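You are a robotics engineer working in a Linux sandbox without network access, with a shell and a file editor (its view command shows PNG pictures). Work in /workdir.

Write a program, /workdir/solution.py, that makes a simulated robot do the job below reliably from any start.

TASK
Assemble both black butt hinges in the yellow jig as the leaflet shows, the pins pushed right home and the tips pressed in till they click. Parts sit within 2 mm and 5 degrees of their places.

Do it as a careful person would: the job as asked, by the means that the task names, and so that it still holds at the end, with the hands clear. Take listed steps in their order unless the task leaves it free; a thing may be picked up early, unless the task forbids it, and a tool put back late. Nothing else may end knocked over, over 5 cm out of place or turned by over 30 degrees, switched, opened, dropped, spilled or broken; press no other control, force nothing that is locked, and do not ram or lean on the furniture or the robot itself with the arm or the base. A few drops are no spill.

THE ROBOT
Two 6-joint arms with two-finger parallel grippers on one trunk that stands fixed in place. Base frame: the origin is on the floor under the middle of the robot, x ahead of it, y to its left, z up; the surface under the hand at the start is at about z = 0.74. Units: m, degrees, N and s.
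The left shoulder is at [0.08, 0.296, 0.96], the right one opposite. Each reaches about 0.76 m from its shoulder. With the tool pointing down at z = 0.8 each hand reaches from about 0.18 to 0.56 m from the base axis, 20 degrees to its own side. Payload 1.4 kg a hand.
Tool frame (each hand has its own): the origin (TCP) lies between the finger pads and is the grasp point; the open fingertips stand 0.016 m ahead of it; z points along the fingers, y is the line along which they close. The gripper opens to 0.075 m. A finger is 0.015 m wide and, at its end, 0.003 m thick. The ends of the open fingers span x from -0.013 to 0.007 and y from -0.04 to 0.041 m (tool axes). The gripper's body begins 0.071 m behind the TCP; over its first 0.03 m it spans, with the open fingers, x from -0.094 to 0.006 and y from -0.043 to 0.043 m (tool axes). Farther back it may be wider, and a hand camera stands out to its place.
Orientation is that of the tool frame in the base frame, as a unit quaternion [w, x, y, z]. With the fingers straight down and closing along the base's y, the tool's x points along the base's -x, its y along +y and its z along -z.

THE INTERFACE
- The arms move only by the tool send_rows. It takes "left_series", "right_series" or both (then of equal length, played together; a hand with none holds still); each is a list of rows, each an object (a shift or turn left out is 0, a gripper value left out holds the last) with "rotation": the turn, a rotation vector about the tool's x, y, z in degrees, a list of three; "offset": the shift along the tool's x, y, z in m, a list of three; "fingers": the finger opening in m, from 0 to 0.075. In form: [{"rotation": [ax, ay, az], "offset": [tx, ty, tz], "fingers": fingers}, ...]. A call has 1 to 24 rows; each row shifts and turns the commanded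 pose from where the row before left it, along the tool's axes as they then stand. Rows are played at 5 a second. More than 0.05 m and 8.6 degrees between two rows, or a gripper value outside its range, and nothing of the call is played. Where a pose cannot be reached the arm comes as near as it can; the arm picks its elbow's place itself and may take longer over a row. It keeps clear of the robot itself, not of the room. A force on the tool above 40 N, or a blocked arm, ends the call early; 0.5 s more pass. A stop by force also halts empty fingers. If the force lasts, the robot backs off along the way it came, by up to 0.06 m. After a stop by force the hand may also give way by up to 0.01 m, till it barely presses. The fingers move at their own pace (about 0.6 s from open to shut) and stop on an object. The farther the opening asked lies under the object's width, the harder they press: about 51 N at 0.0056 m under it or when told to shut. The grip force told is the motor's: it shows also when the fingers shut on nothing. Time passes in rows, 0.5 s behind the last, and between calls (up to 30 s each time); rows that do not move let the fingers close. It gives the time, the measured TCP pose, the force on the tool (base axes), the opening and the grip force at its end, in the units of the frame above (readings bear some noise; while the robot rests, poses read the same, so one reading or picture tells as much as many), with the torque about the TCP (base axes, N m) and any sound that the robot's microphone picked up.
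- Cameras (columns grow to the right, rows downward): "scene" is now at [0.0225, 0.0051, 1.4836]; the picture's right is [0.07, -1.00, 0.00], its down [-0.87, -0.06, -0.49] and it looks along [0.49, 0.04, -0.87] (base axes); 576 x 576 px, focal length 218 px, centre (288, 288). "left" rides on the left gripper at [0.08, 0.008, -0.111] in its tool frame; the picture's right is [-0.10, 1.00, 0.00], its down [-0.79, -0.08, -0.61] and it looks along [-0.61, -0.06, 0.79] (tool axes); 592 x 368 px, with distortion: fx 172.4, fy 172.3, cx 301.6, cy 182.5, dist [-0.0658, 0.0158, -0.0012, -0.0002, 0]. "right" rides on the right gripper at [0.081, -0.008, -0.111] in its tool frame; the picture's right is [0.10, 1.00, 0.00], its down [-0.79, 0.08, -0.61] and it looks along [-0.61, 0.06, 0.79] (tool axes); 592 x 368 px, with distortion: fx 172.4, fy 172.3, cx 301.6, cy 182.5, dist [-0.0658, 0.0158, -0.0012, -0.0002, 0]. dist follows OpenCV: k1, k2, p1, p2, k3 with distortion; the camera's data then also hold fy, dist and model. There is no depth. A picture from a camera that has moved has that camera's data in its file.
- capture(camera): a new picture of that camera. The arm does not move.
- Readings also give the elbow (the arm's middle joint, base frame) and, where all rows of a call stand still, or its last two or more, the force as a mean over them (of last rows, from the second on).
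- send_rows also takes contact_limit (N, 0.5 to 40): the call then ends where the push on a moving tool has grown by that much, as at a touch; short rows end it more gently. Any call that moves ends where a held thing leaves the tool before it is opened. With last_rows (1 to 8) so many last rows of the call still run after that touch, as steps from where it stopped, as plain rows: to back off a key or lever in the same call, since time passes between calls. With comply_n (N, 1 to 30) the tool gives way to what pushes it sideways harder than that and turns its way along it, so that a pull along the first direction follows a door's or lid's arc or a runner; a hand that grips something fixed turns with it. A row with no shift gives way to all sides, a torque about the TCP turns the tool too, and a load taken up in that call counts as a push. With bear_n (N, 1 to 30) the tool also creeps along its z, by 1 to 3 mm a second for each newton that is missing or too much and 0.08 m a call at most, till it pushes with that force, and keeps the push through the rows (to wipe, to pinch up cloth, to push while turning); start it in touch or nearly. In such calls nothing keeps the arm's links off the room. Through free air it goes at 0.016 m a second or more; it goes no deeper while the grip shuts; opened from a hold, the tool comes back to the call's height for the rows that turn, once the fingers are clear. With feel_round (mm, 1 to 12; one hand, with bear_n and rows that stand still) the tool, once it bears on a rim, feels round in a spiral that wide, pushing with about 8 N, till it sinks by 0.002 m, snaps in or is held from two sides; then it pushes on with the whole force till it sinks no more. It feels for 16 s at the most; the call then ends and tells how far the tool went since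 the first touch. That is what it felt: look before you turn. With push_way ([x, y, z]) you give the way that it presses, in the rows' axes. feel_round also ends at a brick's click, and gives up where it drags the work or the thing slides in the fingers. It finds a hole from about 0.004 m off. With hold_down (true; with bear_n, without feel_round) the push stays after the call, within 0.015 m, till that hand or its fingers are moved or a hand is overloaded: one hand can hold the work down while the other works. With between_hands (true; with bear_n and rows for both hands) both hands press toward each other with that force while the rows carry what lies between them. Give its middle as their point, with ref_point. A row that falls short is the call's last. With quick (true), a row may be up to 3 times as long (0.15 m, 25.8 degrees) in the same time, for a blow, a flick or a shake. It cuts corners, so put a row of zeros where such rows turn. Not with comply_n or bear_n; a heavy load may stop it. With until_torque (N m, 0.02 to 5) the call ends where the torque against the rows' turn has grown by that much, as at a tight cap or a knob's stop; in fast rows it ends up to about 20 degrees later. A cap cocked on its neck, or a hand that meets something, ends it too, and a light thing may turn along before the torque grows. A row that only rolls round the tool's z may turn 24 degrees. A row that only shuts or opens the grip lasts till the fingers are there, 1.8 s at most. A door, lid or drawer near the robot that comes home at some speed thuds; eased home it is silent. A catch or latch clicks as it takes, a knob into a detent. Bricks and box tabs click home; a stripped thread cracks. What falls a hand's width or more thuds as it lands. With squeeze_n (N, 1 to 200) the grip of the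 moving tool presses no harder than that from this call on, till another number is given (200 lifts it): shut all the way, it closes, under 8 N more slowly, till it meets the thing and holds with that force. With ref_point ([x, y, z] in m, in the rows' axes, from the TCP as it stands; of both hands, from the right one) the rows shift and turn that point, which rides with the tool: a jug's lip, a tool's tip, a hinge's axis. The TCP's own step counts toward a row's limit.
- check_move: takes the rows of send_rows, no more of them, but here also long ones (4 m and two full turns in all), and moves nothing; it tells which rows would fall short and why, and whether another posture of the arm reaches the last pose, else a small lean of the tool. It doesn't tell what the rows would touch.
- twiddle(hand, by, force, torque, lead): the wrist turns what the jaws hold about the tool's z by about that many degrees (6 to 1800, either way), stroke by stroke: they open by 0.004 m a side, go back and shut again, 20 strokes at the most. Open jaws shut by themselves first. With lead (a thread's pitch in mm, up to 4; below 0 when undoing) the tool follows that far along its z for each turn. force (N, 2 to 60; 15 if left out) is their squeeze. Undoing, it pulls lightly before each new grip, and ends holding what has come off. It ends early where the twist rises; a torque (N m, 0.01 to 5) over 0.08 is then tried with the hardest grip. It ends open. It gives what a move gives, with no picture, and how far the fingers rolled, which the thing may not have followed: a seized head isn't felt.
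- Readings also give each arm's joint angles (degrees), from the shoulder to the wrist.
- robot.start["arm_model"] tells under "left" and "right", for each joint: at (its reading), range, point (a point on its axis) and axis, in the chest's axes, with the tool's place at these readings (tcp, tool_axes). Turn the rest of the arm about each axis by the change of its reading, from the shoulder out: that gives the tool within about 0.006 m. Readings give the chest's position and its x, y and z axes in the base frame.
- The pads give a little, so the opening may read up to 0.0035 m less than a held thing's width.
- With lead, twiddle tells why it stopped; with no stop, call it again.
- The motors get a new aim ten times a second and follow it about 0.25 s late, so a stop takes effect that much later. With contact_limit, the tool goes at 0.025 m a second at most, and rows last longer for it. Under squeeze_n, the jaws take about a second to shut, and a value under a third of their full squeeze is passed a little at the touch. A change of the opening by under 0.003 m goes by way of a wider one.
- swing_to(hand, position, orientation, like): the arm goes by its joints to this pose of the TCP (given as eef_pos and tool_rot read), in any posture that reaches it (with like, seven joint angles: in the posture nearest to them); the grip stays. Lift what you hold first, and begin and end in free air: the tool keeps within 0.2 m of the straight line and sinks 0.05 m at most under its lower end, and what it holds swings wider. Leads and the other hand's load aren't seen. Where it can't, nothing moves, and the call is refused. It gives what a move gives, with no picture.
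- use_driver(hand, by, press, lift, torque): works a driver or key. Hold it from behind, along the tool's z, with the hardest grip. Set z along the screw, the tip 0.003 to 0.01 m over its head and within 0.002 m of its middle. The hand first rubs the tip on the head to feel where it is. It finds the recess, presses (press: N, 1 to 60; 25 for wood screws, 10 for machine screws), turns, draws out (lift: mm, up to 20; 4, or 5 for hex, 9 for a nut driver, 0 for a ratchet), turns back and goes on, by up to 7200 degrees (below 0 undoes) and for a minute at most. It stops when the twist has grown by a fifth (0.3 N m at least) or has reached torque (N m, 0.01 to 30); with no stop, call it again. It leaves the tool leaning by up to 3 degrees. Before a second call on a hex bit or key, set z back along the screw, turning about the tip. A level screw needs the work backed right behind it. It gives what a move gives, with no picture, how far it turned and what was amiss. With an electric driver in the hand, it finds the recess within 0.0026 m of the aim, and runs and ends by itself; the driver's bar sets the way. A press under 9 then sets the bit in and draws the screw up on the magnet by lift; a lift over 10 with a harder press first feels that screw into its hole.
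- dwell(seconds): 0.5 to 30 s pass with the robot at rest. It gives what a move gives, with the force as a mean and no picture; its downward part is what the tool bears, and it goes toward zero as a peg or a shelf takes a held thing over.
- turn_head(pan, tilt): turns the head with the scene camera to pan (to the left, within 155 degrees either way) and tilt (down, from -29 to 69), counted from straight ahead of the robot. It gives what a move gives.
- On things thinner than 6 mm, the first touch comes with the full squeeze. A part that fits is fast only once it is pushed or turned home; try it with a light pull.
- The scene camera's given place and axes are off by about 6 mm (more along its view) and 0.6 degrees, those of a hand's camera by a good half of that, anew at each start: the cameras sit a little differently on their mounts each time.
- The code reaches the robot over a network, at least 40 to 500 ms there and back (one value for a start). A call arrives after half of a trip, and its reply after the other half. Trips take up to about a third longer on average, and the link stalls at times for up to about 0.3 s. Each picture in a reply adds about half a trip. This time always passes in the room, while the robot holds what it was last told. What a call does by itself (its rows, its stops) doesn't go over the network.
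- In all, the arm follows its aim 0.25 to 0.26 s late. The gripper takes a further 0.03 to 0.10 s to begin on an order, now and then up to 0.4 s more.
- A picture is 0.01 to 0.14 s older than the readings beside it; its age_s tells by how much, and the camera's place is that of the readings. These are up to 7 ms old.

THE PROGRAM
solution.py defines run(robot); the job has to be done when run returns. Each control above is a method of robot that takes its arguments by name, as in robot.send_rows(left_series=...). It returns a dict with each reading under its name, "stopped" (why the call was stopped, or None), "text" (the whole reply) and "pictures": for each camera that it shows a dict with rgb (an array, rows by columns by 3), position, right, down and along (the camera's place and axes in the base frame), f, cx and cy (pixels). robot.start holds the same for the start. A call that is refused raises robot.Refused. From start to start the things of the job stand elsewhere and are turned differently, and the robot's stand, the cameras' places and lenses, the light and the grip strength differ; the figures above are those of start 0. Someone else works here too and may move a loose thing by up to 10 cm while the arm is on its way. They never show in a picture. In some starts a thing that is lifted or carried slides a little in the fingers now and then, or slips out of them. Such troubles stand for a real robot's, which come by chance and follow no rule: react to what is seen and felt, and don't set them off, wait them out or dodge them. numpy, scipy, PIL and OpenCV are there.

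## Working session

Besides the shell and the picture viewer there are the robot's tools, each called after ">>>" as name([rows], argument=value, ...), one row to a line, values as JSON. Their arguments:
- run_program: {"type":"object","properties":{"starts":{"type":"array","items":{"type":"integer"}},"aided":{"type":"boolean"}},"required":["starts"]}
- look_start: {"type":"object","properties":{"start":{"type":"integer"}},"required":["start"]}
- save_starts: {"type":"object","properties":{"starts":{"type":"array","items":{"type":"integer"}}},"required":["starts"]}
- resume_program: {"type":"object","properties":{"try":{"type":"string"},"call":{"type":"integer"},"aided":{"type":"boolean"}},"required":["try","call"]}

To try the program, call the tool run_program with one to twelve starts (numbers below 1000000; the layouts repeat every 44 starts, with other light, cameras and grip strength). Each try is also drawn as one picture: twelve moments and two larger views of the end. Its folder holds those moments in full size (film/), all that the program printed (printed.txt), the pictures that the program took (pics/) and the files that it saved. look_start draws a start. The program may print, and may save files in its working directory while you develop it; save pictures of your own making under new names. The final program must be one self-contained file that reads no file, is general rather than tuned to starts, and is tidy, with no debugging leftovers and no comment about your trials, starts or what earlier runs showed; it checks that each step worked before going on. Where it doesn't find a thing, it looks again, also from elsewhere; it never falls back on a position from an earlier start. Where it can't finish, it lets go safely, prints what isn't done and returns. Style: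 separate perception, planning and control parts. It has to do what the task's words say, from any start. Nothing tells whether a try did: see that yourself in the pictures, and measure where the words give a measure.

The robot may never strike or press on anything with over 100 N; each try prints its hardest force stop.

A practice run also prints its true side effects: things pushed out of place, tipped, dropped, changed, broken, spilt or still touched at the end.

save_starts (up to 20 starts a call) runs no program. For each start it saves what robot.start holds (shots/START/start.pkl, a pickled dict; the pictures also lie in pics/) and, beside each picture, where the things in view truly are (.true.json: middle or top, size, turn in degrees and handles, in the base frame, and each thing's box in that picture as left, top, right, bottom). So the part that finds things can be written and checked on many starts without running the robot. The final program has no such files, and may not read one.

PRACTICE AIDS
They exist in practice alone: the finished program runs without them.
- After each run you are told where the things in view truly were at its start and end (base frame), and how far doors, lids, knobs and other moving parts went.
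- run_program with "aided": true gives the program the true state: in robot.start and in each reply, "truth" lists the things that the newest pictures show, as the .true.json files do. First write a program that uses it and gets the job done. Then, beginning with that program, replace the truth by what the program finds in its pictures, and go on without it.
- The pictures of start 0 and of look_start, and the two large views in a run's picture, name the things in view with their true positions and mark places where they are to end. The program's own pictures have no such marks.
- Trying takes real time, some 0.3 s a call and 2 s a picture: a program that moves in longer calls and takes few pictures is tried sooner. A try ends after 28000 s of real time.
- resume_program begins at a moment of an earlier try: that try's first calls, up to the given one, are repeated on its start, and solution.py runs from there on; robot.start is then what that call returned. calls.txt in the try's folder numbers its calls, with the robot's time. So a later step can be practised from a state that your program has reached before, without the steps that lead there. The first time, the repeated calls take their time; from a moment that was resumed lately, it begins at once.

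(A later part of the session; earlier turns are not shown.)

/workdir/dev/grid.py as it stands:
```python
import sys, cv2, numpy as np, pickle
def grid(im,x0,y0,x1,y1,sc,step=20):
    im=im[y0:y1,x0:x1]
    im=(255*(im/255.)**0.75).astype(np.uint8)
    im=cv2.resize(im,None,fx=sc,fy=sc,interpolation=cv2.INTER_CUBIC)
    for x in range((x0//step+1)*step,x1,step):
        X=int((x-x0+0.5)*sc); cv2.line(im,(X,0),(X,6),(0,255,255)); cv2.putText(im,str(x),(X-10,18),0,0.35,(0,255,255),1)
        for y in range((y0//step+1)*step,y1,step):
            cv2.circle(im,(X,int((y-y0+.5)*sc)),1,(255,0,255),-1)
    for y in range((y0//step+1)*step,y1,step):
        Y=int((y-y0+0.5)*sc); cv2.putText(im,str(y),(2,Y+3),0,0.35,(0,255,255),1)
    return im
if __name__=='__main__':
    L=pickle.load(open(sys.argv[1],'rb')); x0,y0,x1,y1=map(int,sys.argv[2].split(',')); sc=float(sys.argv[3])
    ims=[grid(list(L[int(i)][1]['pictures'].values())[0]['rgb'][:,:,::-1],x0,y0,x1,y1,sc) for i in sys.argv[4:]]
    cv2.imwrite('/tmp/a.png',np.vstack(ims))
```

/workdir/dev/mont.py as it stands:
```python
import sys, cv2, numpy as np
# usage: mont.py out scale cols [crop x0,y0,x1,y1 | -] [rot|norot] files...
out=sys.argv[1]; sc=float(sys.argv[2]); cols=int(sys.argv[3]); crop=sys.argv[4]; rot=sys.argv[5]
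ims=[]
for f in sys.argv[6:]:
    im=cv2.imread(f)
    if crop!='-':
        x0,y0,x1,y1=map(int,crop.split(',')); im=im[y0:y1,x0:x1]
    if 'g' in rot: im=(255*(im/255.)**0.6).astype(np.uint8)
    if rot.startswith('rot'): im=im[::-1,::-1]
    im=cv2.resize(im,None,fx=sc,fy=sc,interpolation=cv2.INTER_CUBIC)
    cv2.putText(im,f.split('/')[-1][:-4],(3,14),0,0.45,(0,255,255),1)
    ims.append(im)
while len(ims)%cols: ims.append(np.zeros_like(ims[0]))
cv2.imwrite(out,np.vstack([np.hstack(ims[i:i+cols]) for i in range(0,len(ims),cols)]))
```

View /tmp/a.png

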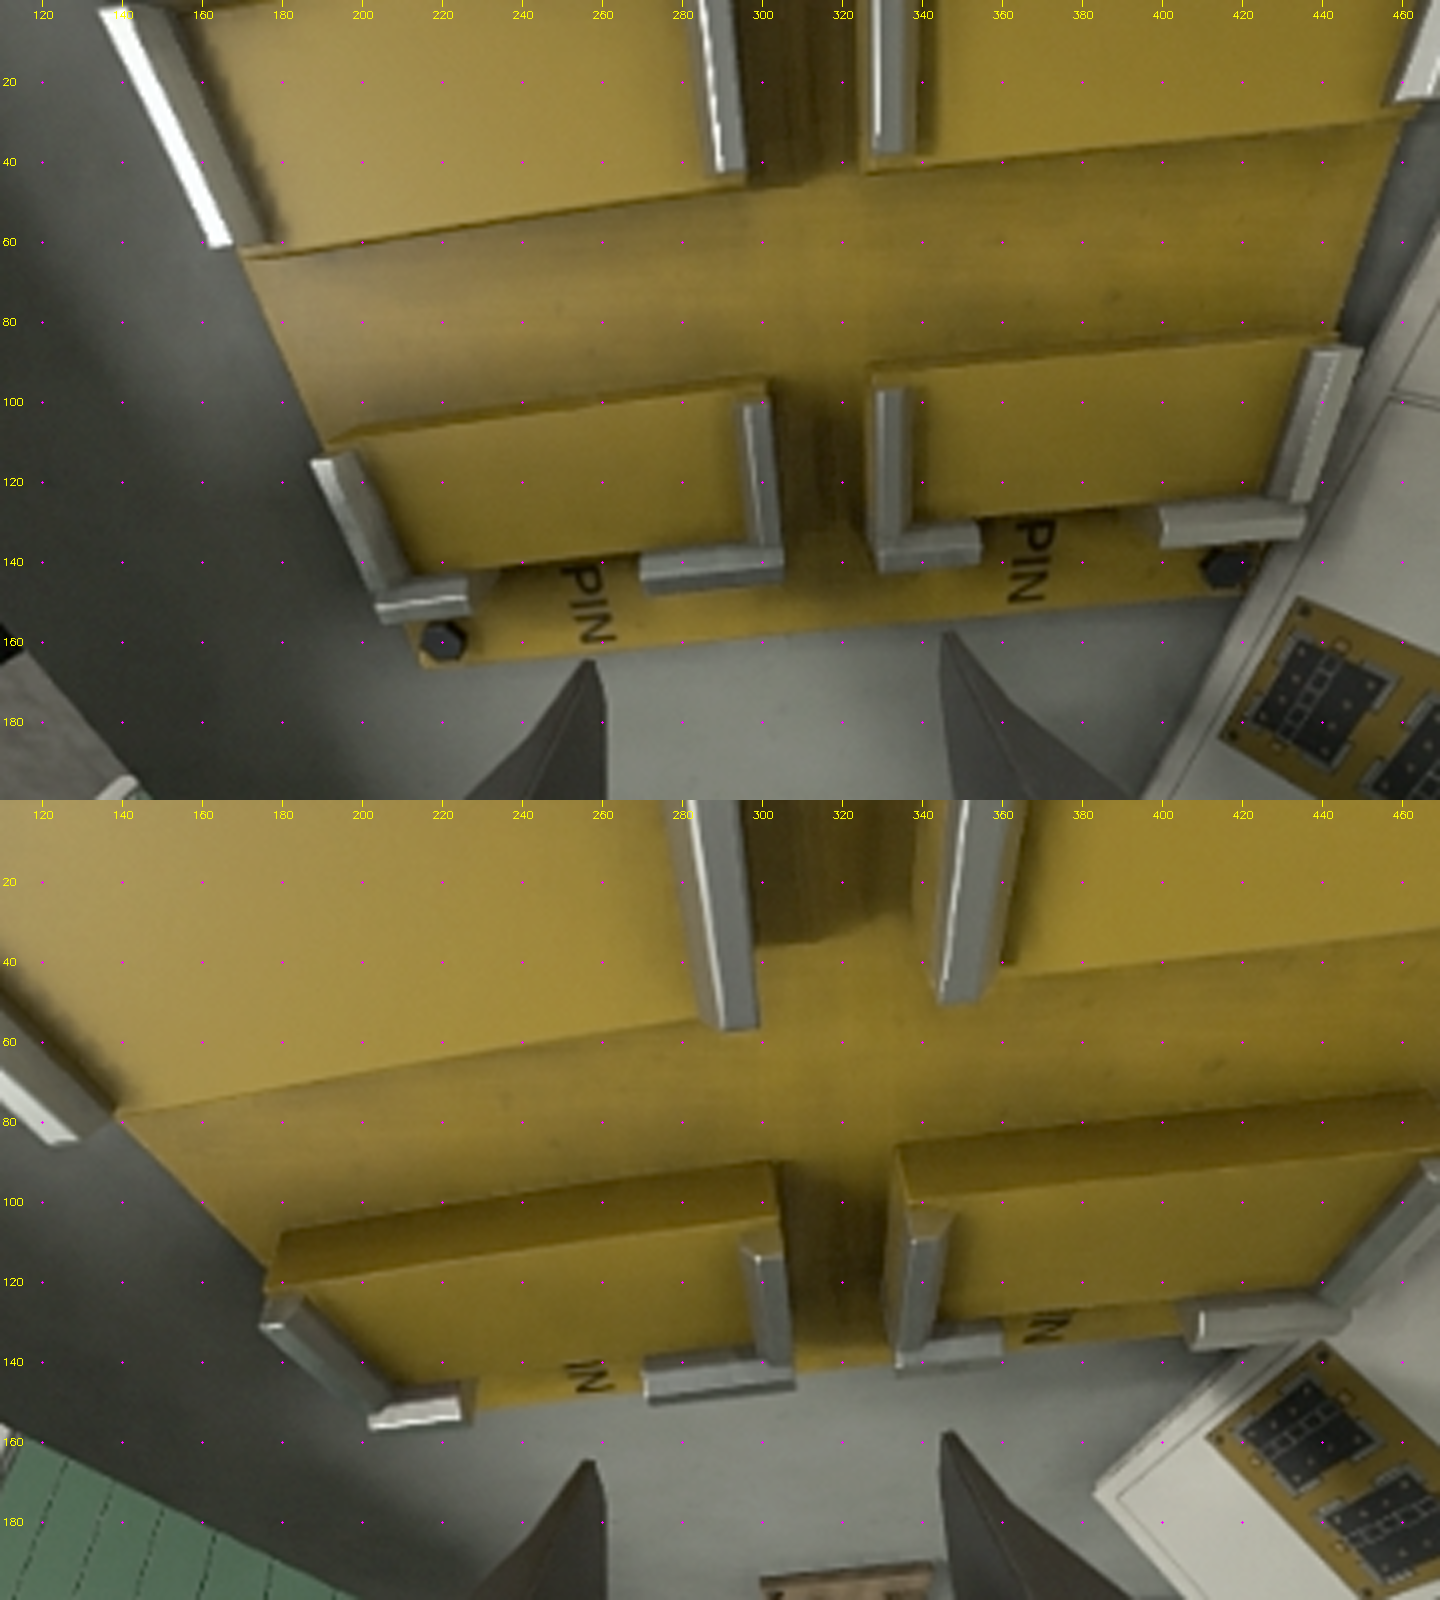

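```bash
cd /workdir; python3 dev/grid.py runs/007_start34/log.pkl 190,40,410,190 5 30 38
```

```text
(no output)
```

View /tmp/a.png

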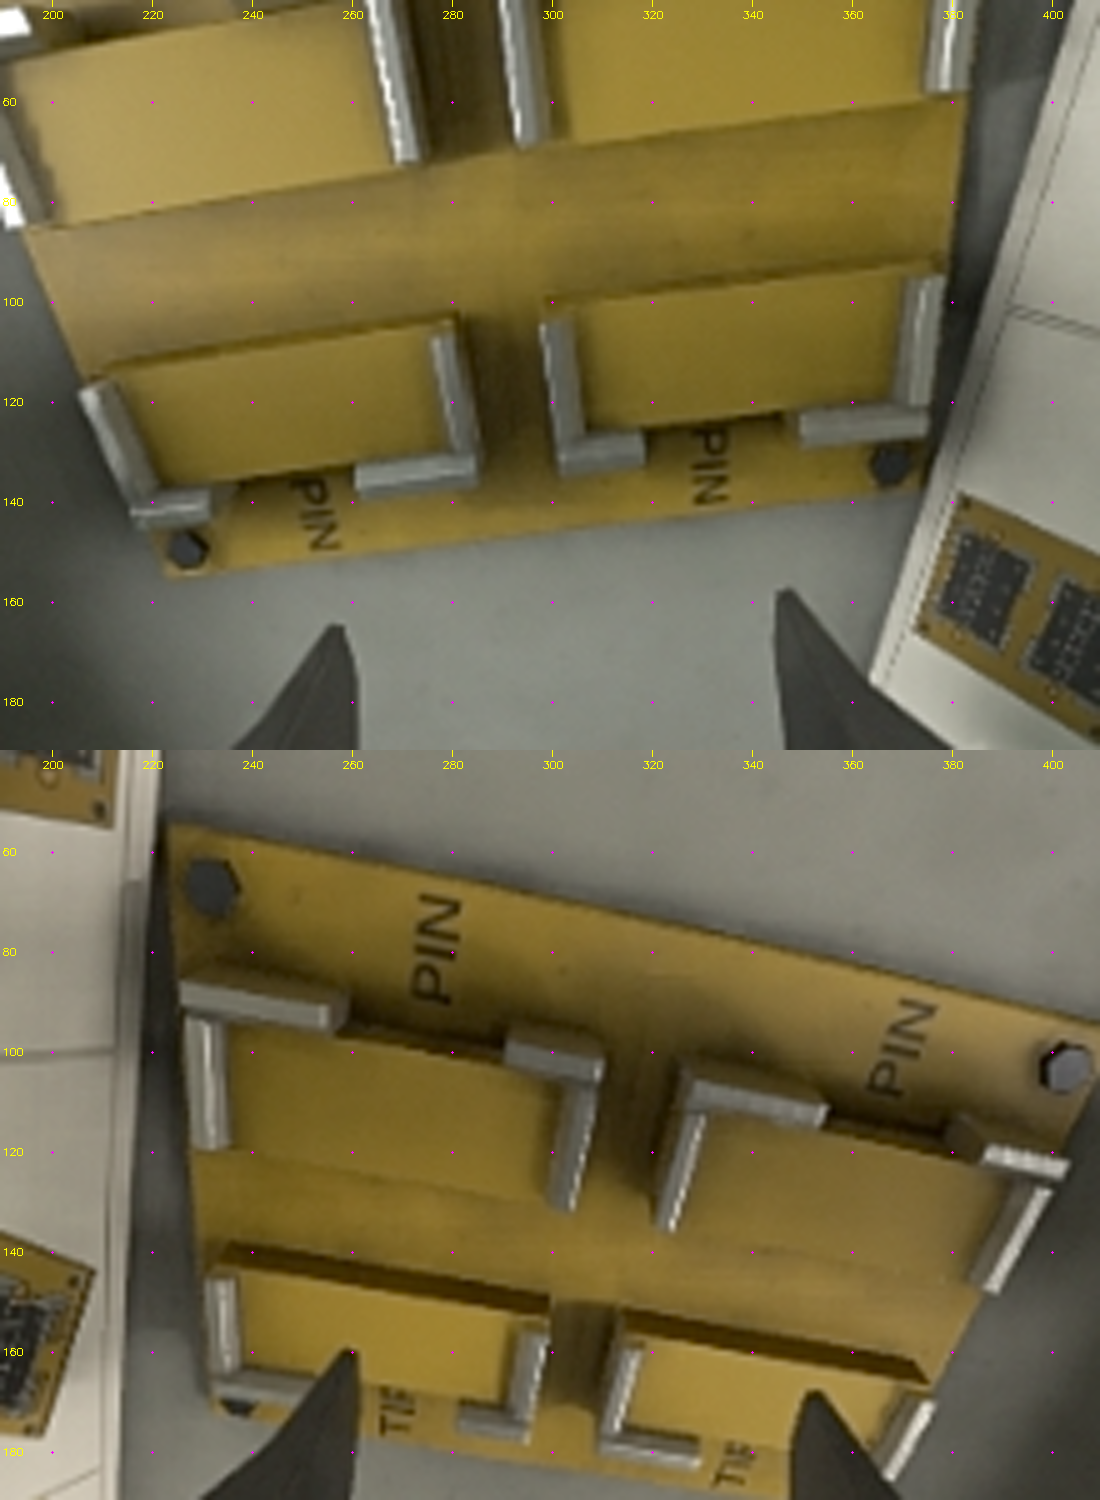

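```bash
cd /workdir; F=""; for s in $(seq 0 47); do F="$F shots/$s/pics/000_left.png"; done; python3 dev/mont.py /tmp/a.png 0.62 6 60,60,460,260 rot $F; python3 - <<'E'
import pickle,numpy as np
from scipy.spatial.transform import Rotation as Rot
for s in range(0,48,5):
    d=pickle.load(open(f'/workdir/shots/{s}/start.pkl','rb'))
    for h in ('left','right'):
        p=d['pictures'][h]; q=d[h+'_tool_rot']; R=Rot.from_quat(q[1:]+q[:1]).as_matrix()
        print(s,h,p['f'],p['cx'],p['cy'],p['dist'],(R.T@(p['position']-d[h+'_eef_pos'])*1000).round(1),(R.T@p['along']).round(3),(R.T@p['right']).round(3))
    print(d['pictures']['scene']['f'],d['pictures']['scene']['position'],d['left_eef_pos'],d['right_eef_pos'])
E
```

```text
0 left 172.4 301.6 182.5 [-0.0658  0.0158 -0.0012 -0.0002  0.    ] [  82.5    7.9 -110.4] [-0.608 -0.058  0.792] [-0.096  0.995 -0.   ]
0 right 172.4 301.6 182.5 [-0.0658  0.0158 -0.0012 -0.0002  0.    ] [  80.3   -7.5 -110.5] [-0.608  0.061  0.792] [ 0.099  0.995 -0.001]
217.7 [0.0225 0.0051 1.4836] [0.3085, 0.247, 0.9652] [0.2693, -0.0481, 0.9649]
5 left 172.4 301.6 182.5 [-0.0658  0.0158 -0.0012 -0.0002  0.    ] [  81.6    8.7 -110.7] [-0.609 -0.059  0.791] [-0.098  0.995 -0.001]
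5 right 172.4 301.6 182.5 [-0.0658  0.0158 -0.0012 -0.0002  0.    ] [  80.2   -7.8 -110.7] [-0.611  0.06   0.79 ] [0.098 0.995 0.001]
294.6 [0.0288 0.0059 1.4903] [0.311, 0.2418, 0.9649] [0.2701, -0.035, 0.9988]
10 left 172.4 301.6 182.5 [-0.0658  0.0158 -0.0012 -0.0002  0.    ] [  81.8    7.1 -110.8] [-0.611 -0.06   0.789] [-0.098  0.995 -0.   ]
10 right 172.4 301.6 182.5 [-0.0658  0.0158 -0.0012 -0.0002  0.    ] [  80.8   -7.9 -110.7] [-0.613  0.058  0.788] [0.097 0.995 0.003]
214.8 [ 0.0236 -0.0069  1.4848] [0.2818, 0.1789, 1.0181] [0.2539, -0.0979, 1.0176]
15 left 172.4 301.6 182.5 [-0.0658  0.0158 -0.0012 -0.0002  0.    ] [  79.3    7.  -110.7] [-0.608 -0.059  0.792] [-0.098  0.995 -0.002]
15 right 172.4 301.6 182.5 [-0.0658  0.0158 -0.0012 -0.0002  0.    ] [  80.7   -8.1 -110.3] [-0.61   0.058  0.79 ] [0.095 0.995 0.   ]
290.8 [ 2.5400e-02 -3.0000e-04  1.4864e+00] [0.3491, 0.2963, 0.965] [0.2671, -0.0517, 0.9656]
20 left 172.4 301.6 182.5 [-0.0658  0.0158 -0.0012 -0.0002  0.    ] [  82.5    7.9 -111.1] [-0.608 -0.058  0.792] [-0.096  0.995  0.   ]
20 right 172.4 301.6 182.5 [-0.0658  0.0158 -0.0012 -0.0002  0.    ] [  80.    -7.7 -110.5] [-0.608  0.058  0.792] [0.097 0.995 0.002]
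284.6 [ 2.410e-02 -1.200e-03  1.485e+00] [0.3086, 0.2447, 0.9665] [0.2638, -0.0667, 0.9646]
25 left 172.4 301.6 182.5 [-0.0658  0.0158 -0.0012 -0.0002  0.    ] [  81.6    6.  -110.7] [-0.609 -0.059  0.791] [-0.097  0.995 -0.001]
25 right 172.4 301.6 182.5 [-0.0658  0.0158 -0.0012 -0.0002  0.    ] [  80.8   -7.3 -110.7] [-0.61   0.059  0.79 ] [0.098 0.995 0.001]
283.3 [ 0.028  -0.0023  1.4891] [0.3366, 0.2038, 0.9649] [0.3155, -0.1104, 0.9904]
30 left 172.4 301.6 182.5 [-0.0658  0.0158 -0.0012 -0.0002  0.    ] [  80.7    9.2 -110.7] [-0.609 -0.06   0.791] [-0.097  0.995  0.001]
30 right 172.4 301.6 182.5 [-0.0658  0.0158 -0.0012 -0.0002  0.    ] [  80.3   -7.9 -110.7] [-0.61   0.059  0.79 ] [0.096 0.995 0.001]
227.3 [0.0242 0.005  1.4853] [0.204, 0.518, 0.9656] [0.2723, -0.0208, 0.9647]
35 left 172.4 301.6 182.5 [-0.0658  0.0158 -0.0012 -0.0002  0.    ] [  78.4    6.5 -107.7] [-0.61  -0.062  0.79 ] [-0.098  0.995  0.003]
35 right 172.4 301.6 182.5 [-0.0658  0.0158 -0.0012 -0.0002  0.    ] [  80.3   -7.6 -110.8] [-0.61   0.059  0.79 ] [0.098 0.995 0.001]
286.1 [ 0.0267 -0.0047  1.4878] [0.2465, 0.4816, 1.0262] [0.2647, -0.0667, 1.0035]
40 left 172.4 301.6 182.5 [-0.0658  0.0158 -0.0012 -0.0002  0.    ] [  80.3    9.8 -110.7] [-0.609 -0.061  0.791] [-0.097  0.995  0.001]
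40 right 172.4 301.6 182.5 [-0.0658  0.0158 -0.0012 -0.0002  0.    ] [  80.2   -8.2 -110.4] [-0.61   0.061  0.79 ] [0.099 0.995 0.   ]
278.6 [ 0.0162 -0.0098  1.4785] [0.2692, 0.4571, 0.9645] [0.3012, -0.1456, 0.9972]
45 left 172.4 301.6 182.5 [-0.0658  0.0158 -0.0012 -0.0002  0.    ] [  79.7    7.5 -109.8] [-0.608 -0.059  0.791] [-0.097  0.995 -0.001]
45 right 172.4 301.6 182.5 [-0.0658  0.0158 -0.0012 -0.0002  0.    ] [  80.6   -7.7 -110.7] [-0.608  0.061  0.792] [ 0.098  0.995 -0.001]
275.5 [ 0.0202 -0.0055  1.4815] [0.33, 0.2183, 0.9903] [0.3111, -0.1234, 0.9653]
```

View /tmp/a.png

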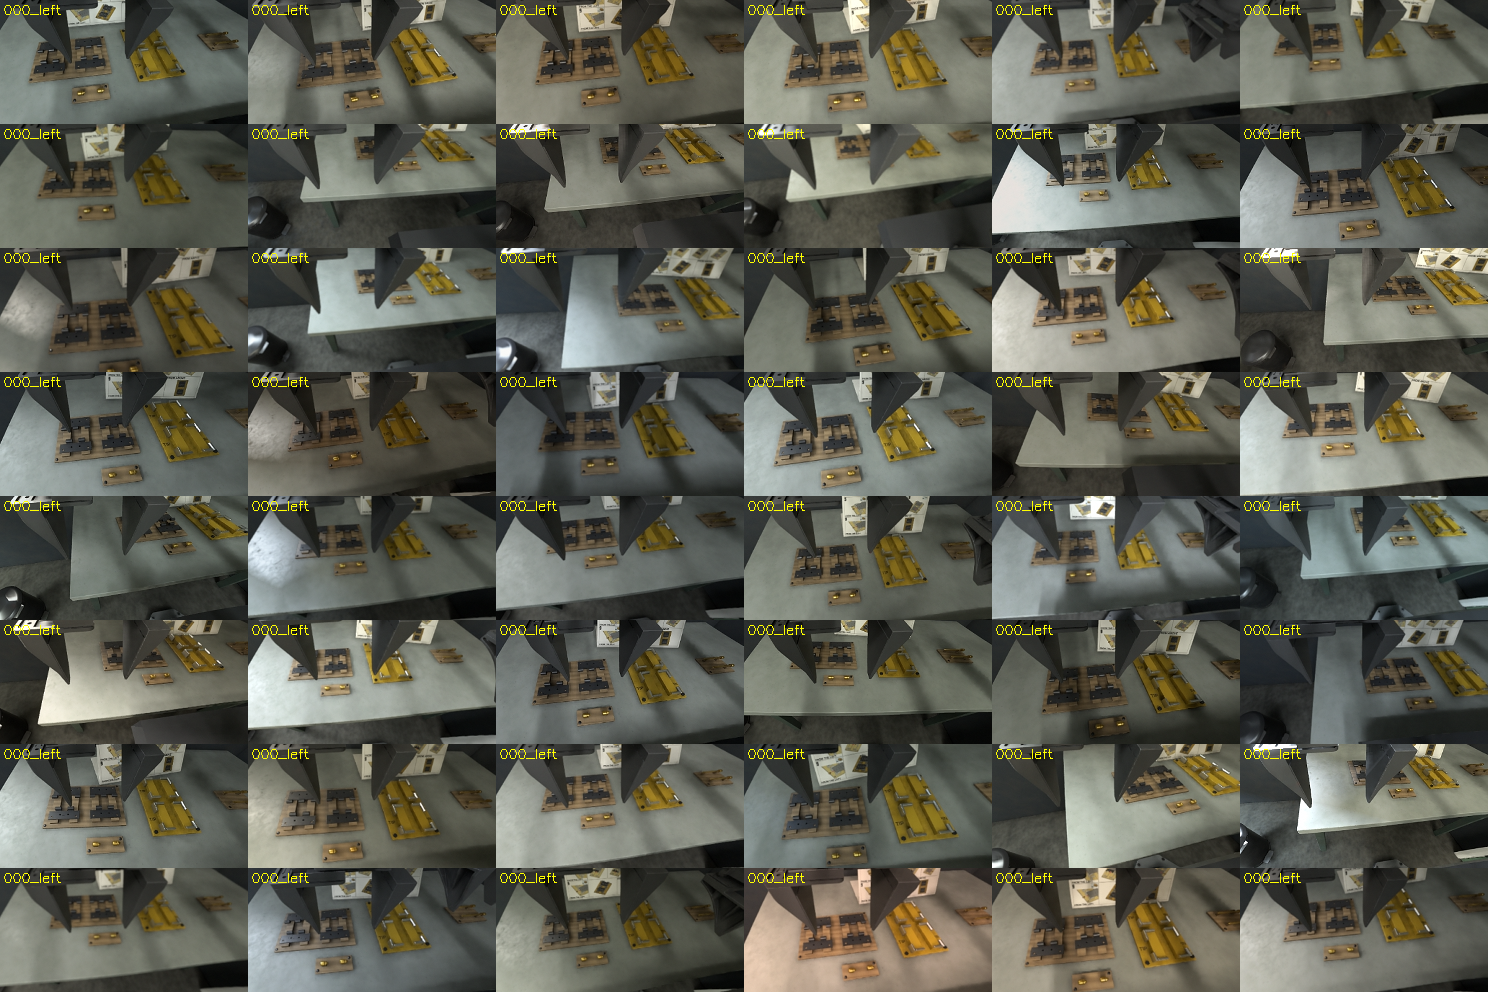

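```bash
cd /workdir; mkdir -p src; cat > src/a_base.py <<'E'
import itertools

import cv2
import numpy as np
from scipy.spatial import ConvexHull
from scipy.spatial.transform import Rotation

MM = 0.001
DEG = np.pi / 180
X, Y, Z = np.eye(3)


# ======================================================================================
# Rigid motions (4 x 4 matrices; a twist is a shift followed by a rotation vector)
# ======================================================================================

def unit(v):
    v = np.asarray(v, float)
    return v / np.maximum(np.linalg.norm(v, axis=-1, keepdims=True), 1e-12)


def rot(vector):
    return cv2.Rodrigues(np.asarray(vector, float))[0]


def rot_vector(matrix):
    return Rotation.from_matrix(matrix).as_rotvec()


def pose(position=(0, 0, 0), axes=None):
    out = np.eye(4)
    out[:3, 3] = position
    if axes is not None:
        out[:3, :3] = axes
    return out


def inverse(a):
    return pose(-a[:3, :3].T @ a[:3, 3], a[:3, :3].T)


def apply(a, points):
    return np.asarray(points, float) @ a[:3, :3].T + a[:3, 3]


def shifted(a, shift):
    return pose(a[:3, 3] + shift, a[:3, :3])


def twisted(a, twist):
    """The pose shifted, and turned about its own origin, along the outer axes."""
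    return pose(a[:3, 3] + twist[:3], rot(twist[3:]) @ a[:3, :3])


def twist_between(a, b):
    return np.r_[b[:3, 3] - a[:3, 3], rot_vector(b[:3, :3] @ a[:3, :3].T)]


def heading(a):
    return np.arctan2(a[1, 0], a[0, 0])
E
cat > /tmp/bp.py <<'E'
import pickle,numpy as np,cv2
L=pickle.load(open('/workdir/runs/007_start34/log.pkl','rb'))
def bp(i,uv,z):
    p=list(L[i][1]['pictures'].values())[0]
    K=np.array([[p['f'],0,p['cx']],[0,p['fy'],p['cy']],[0,0,1]])
    n=cv2.undistortPoints(np.array([[uv]],float),K,p['dist'])[0,0]
    d=p['right']*n[0]+p['down']*n[1]+p['along']
    return ((p['position']+d*(z-p['position'][2])/d[2])*1000).round(1)
for n,uv,z in (('cornerFR',(223,54),.746),('boltFR',(231.5,66),.749),('boltNR',(402.5,103),.749),('cornerFL',(231,172),.746),('sidewall far outer',(226,87),.768),('sidewall far in end',(256,91),.768),('near in end',(290,100),.768),('near outer',(309,103),.768),('n2 far outer',(326,107),.768),('n2 far in',(354,110),.768),('n2 near in',(386,120),.768),('n2 near out',(403,122),.768),('backwall end',(229,119),.768),('bw end',(303,131),.768),('bw L',(232,145),.768),('side L',(231,168),.768),('padL top',(233,142),.758),('padL top',(299,152),.758),('padL bot',(235,138),.746),('padL top2',(312,155),.758),('padL top2',(376,166),.758)):
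    print(n,bp(38,uv,z))
for n,uv,z in (('cornerNR',(222.5,155),.746),('boltNR',(227,149.5),.749),('boltFR',(367.5,132),.749),('cornerFR',(375,137),.746),('padL',(194,85.5),.758),('padL',(382,59),.758),('padR',(212,113),.758),('padR',(281,104),.758),('padR',(298,101),.758),('padR',(378,92),.758),('sw',(216,144),.768),('sw',(231,141),.768),('sw',(261,138),.768),('sw',(285,135),.768),('sw',(301,133),.768),('sw',(318,131),.768),('sw',(350,128),.768),('sw',(375,125),.768)):
    print(n,bp(30,uv,z))
E
python3 /tmp/bp.py
```

```text
cornerFR [510.6 -73.2 746. ]
boltFR [500.9 -62.  749. ]
boltNR [277.9 -43.7 749. ]
cornerFL [524.3  98.3 746. ]
sidewall far outer [503.7 -41.7 768. ]
sidewall far in end [468.4 -40.4 768. ]
near in end [427.6 -34.1 768. ]
near outer [404.2 -33.1 768. ]
n2 far outer [382.6 -30.7 768. ]
n2 far in [346.9 -31.2 768. ]
n2 near in [301.4 -23.9 768. ]
n2 near out [277.5 -24.3 768. ]
backwall end [505.4  -3.6 768. ]
bw end [407.6   3.3 768. ]
bw L [506.4  33.8 768. ]
side L [513.7  74.1 768. ]
padL top [508.2  34.  758. ]
padL top [409.7  40.7 758. ]
padL bot [508.9  33.1 746. ]
padL top2 [389.3  43.8 758. ]
padL top2 [283.1  52.4 758. ]
cornerNR [274.  -56.5 746. ]
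boltNR [286.7 -46.4 749. ]
boltFR [503.5 -40.7 749. ]
cornerFR [517.1 -51.2 746. ]
padL [281.6  47.3 758. ]
padL [507.  50. 758.]
padR [290.7  12.5 758. ]
padR [384.5  12.7 758. ]
padR [406.7  14.  758. ]
padR [507.4  15.1 758. ]
sw [284.1 -27.4 768. ]
sw [307.3 -25.5 768. ]
sw [350.6 -26.  768. ]
sw [384.3 -25.4 768. ]
sw [406.3 -24.9 768. ]
sw [429.4 -24.5 768. ]
sw [472.3 -24.5 768. ]
sw [505.6 -23.5 768. ]
```

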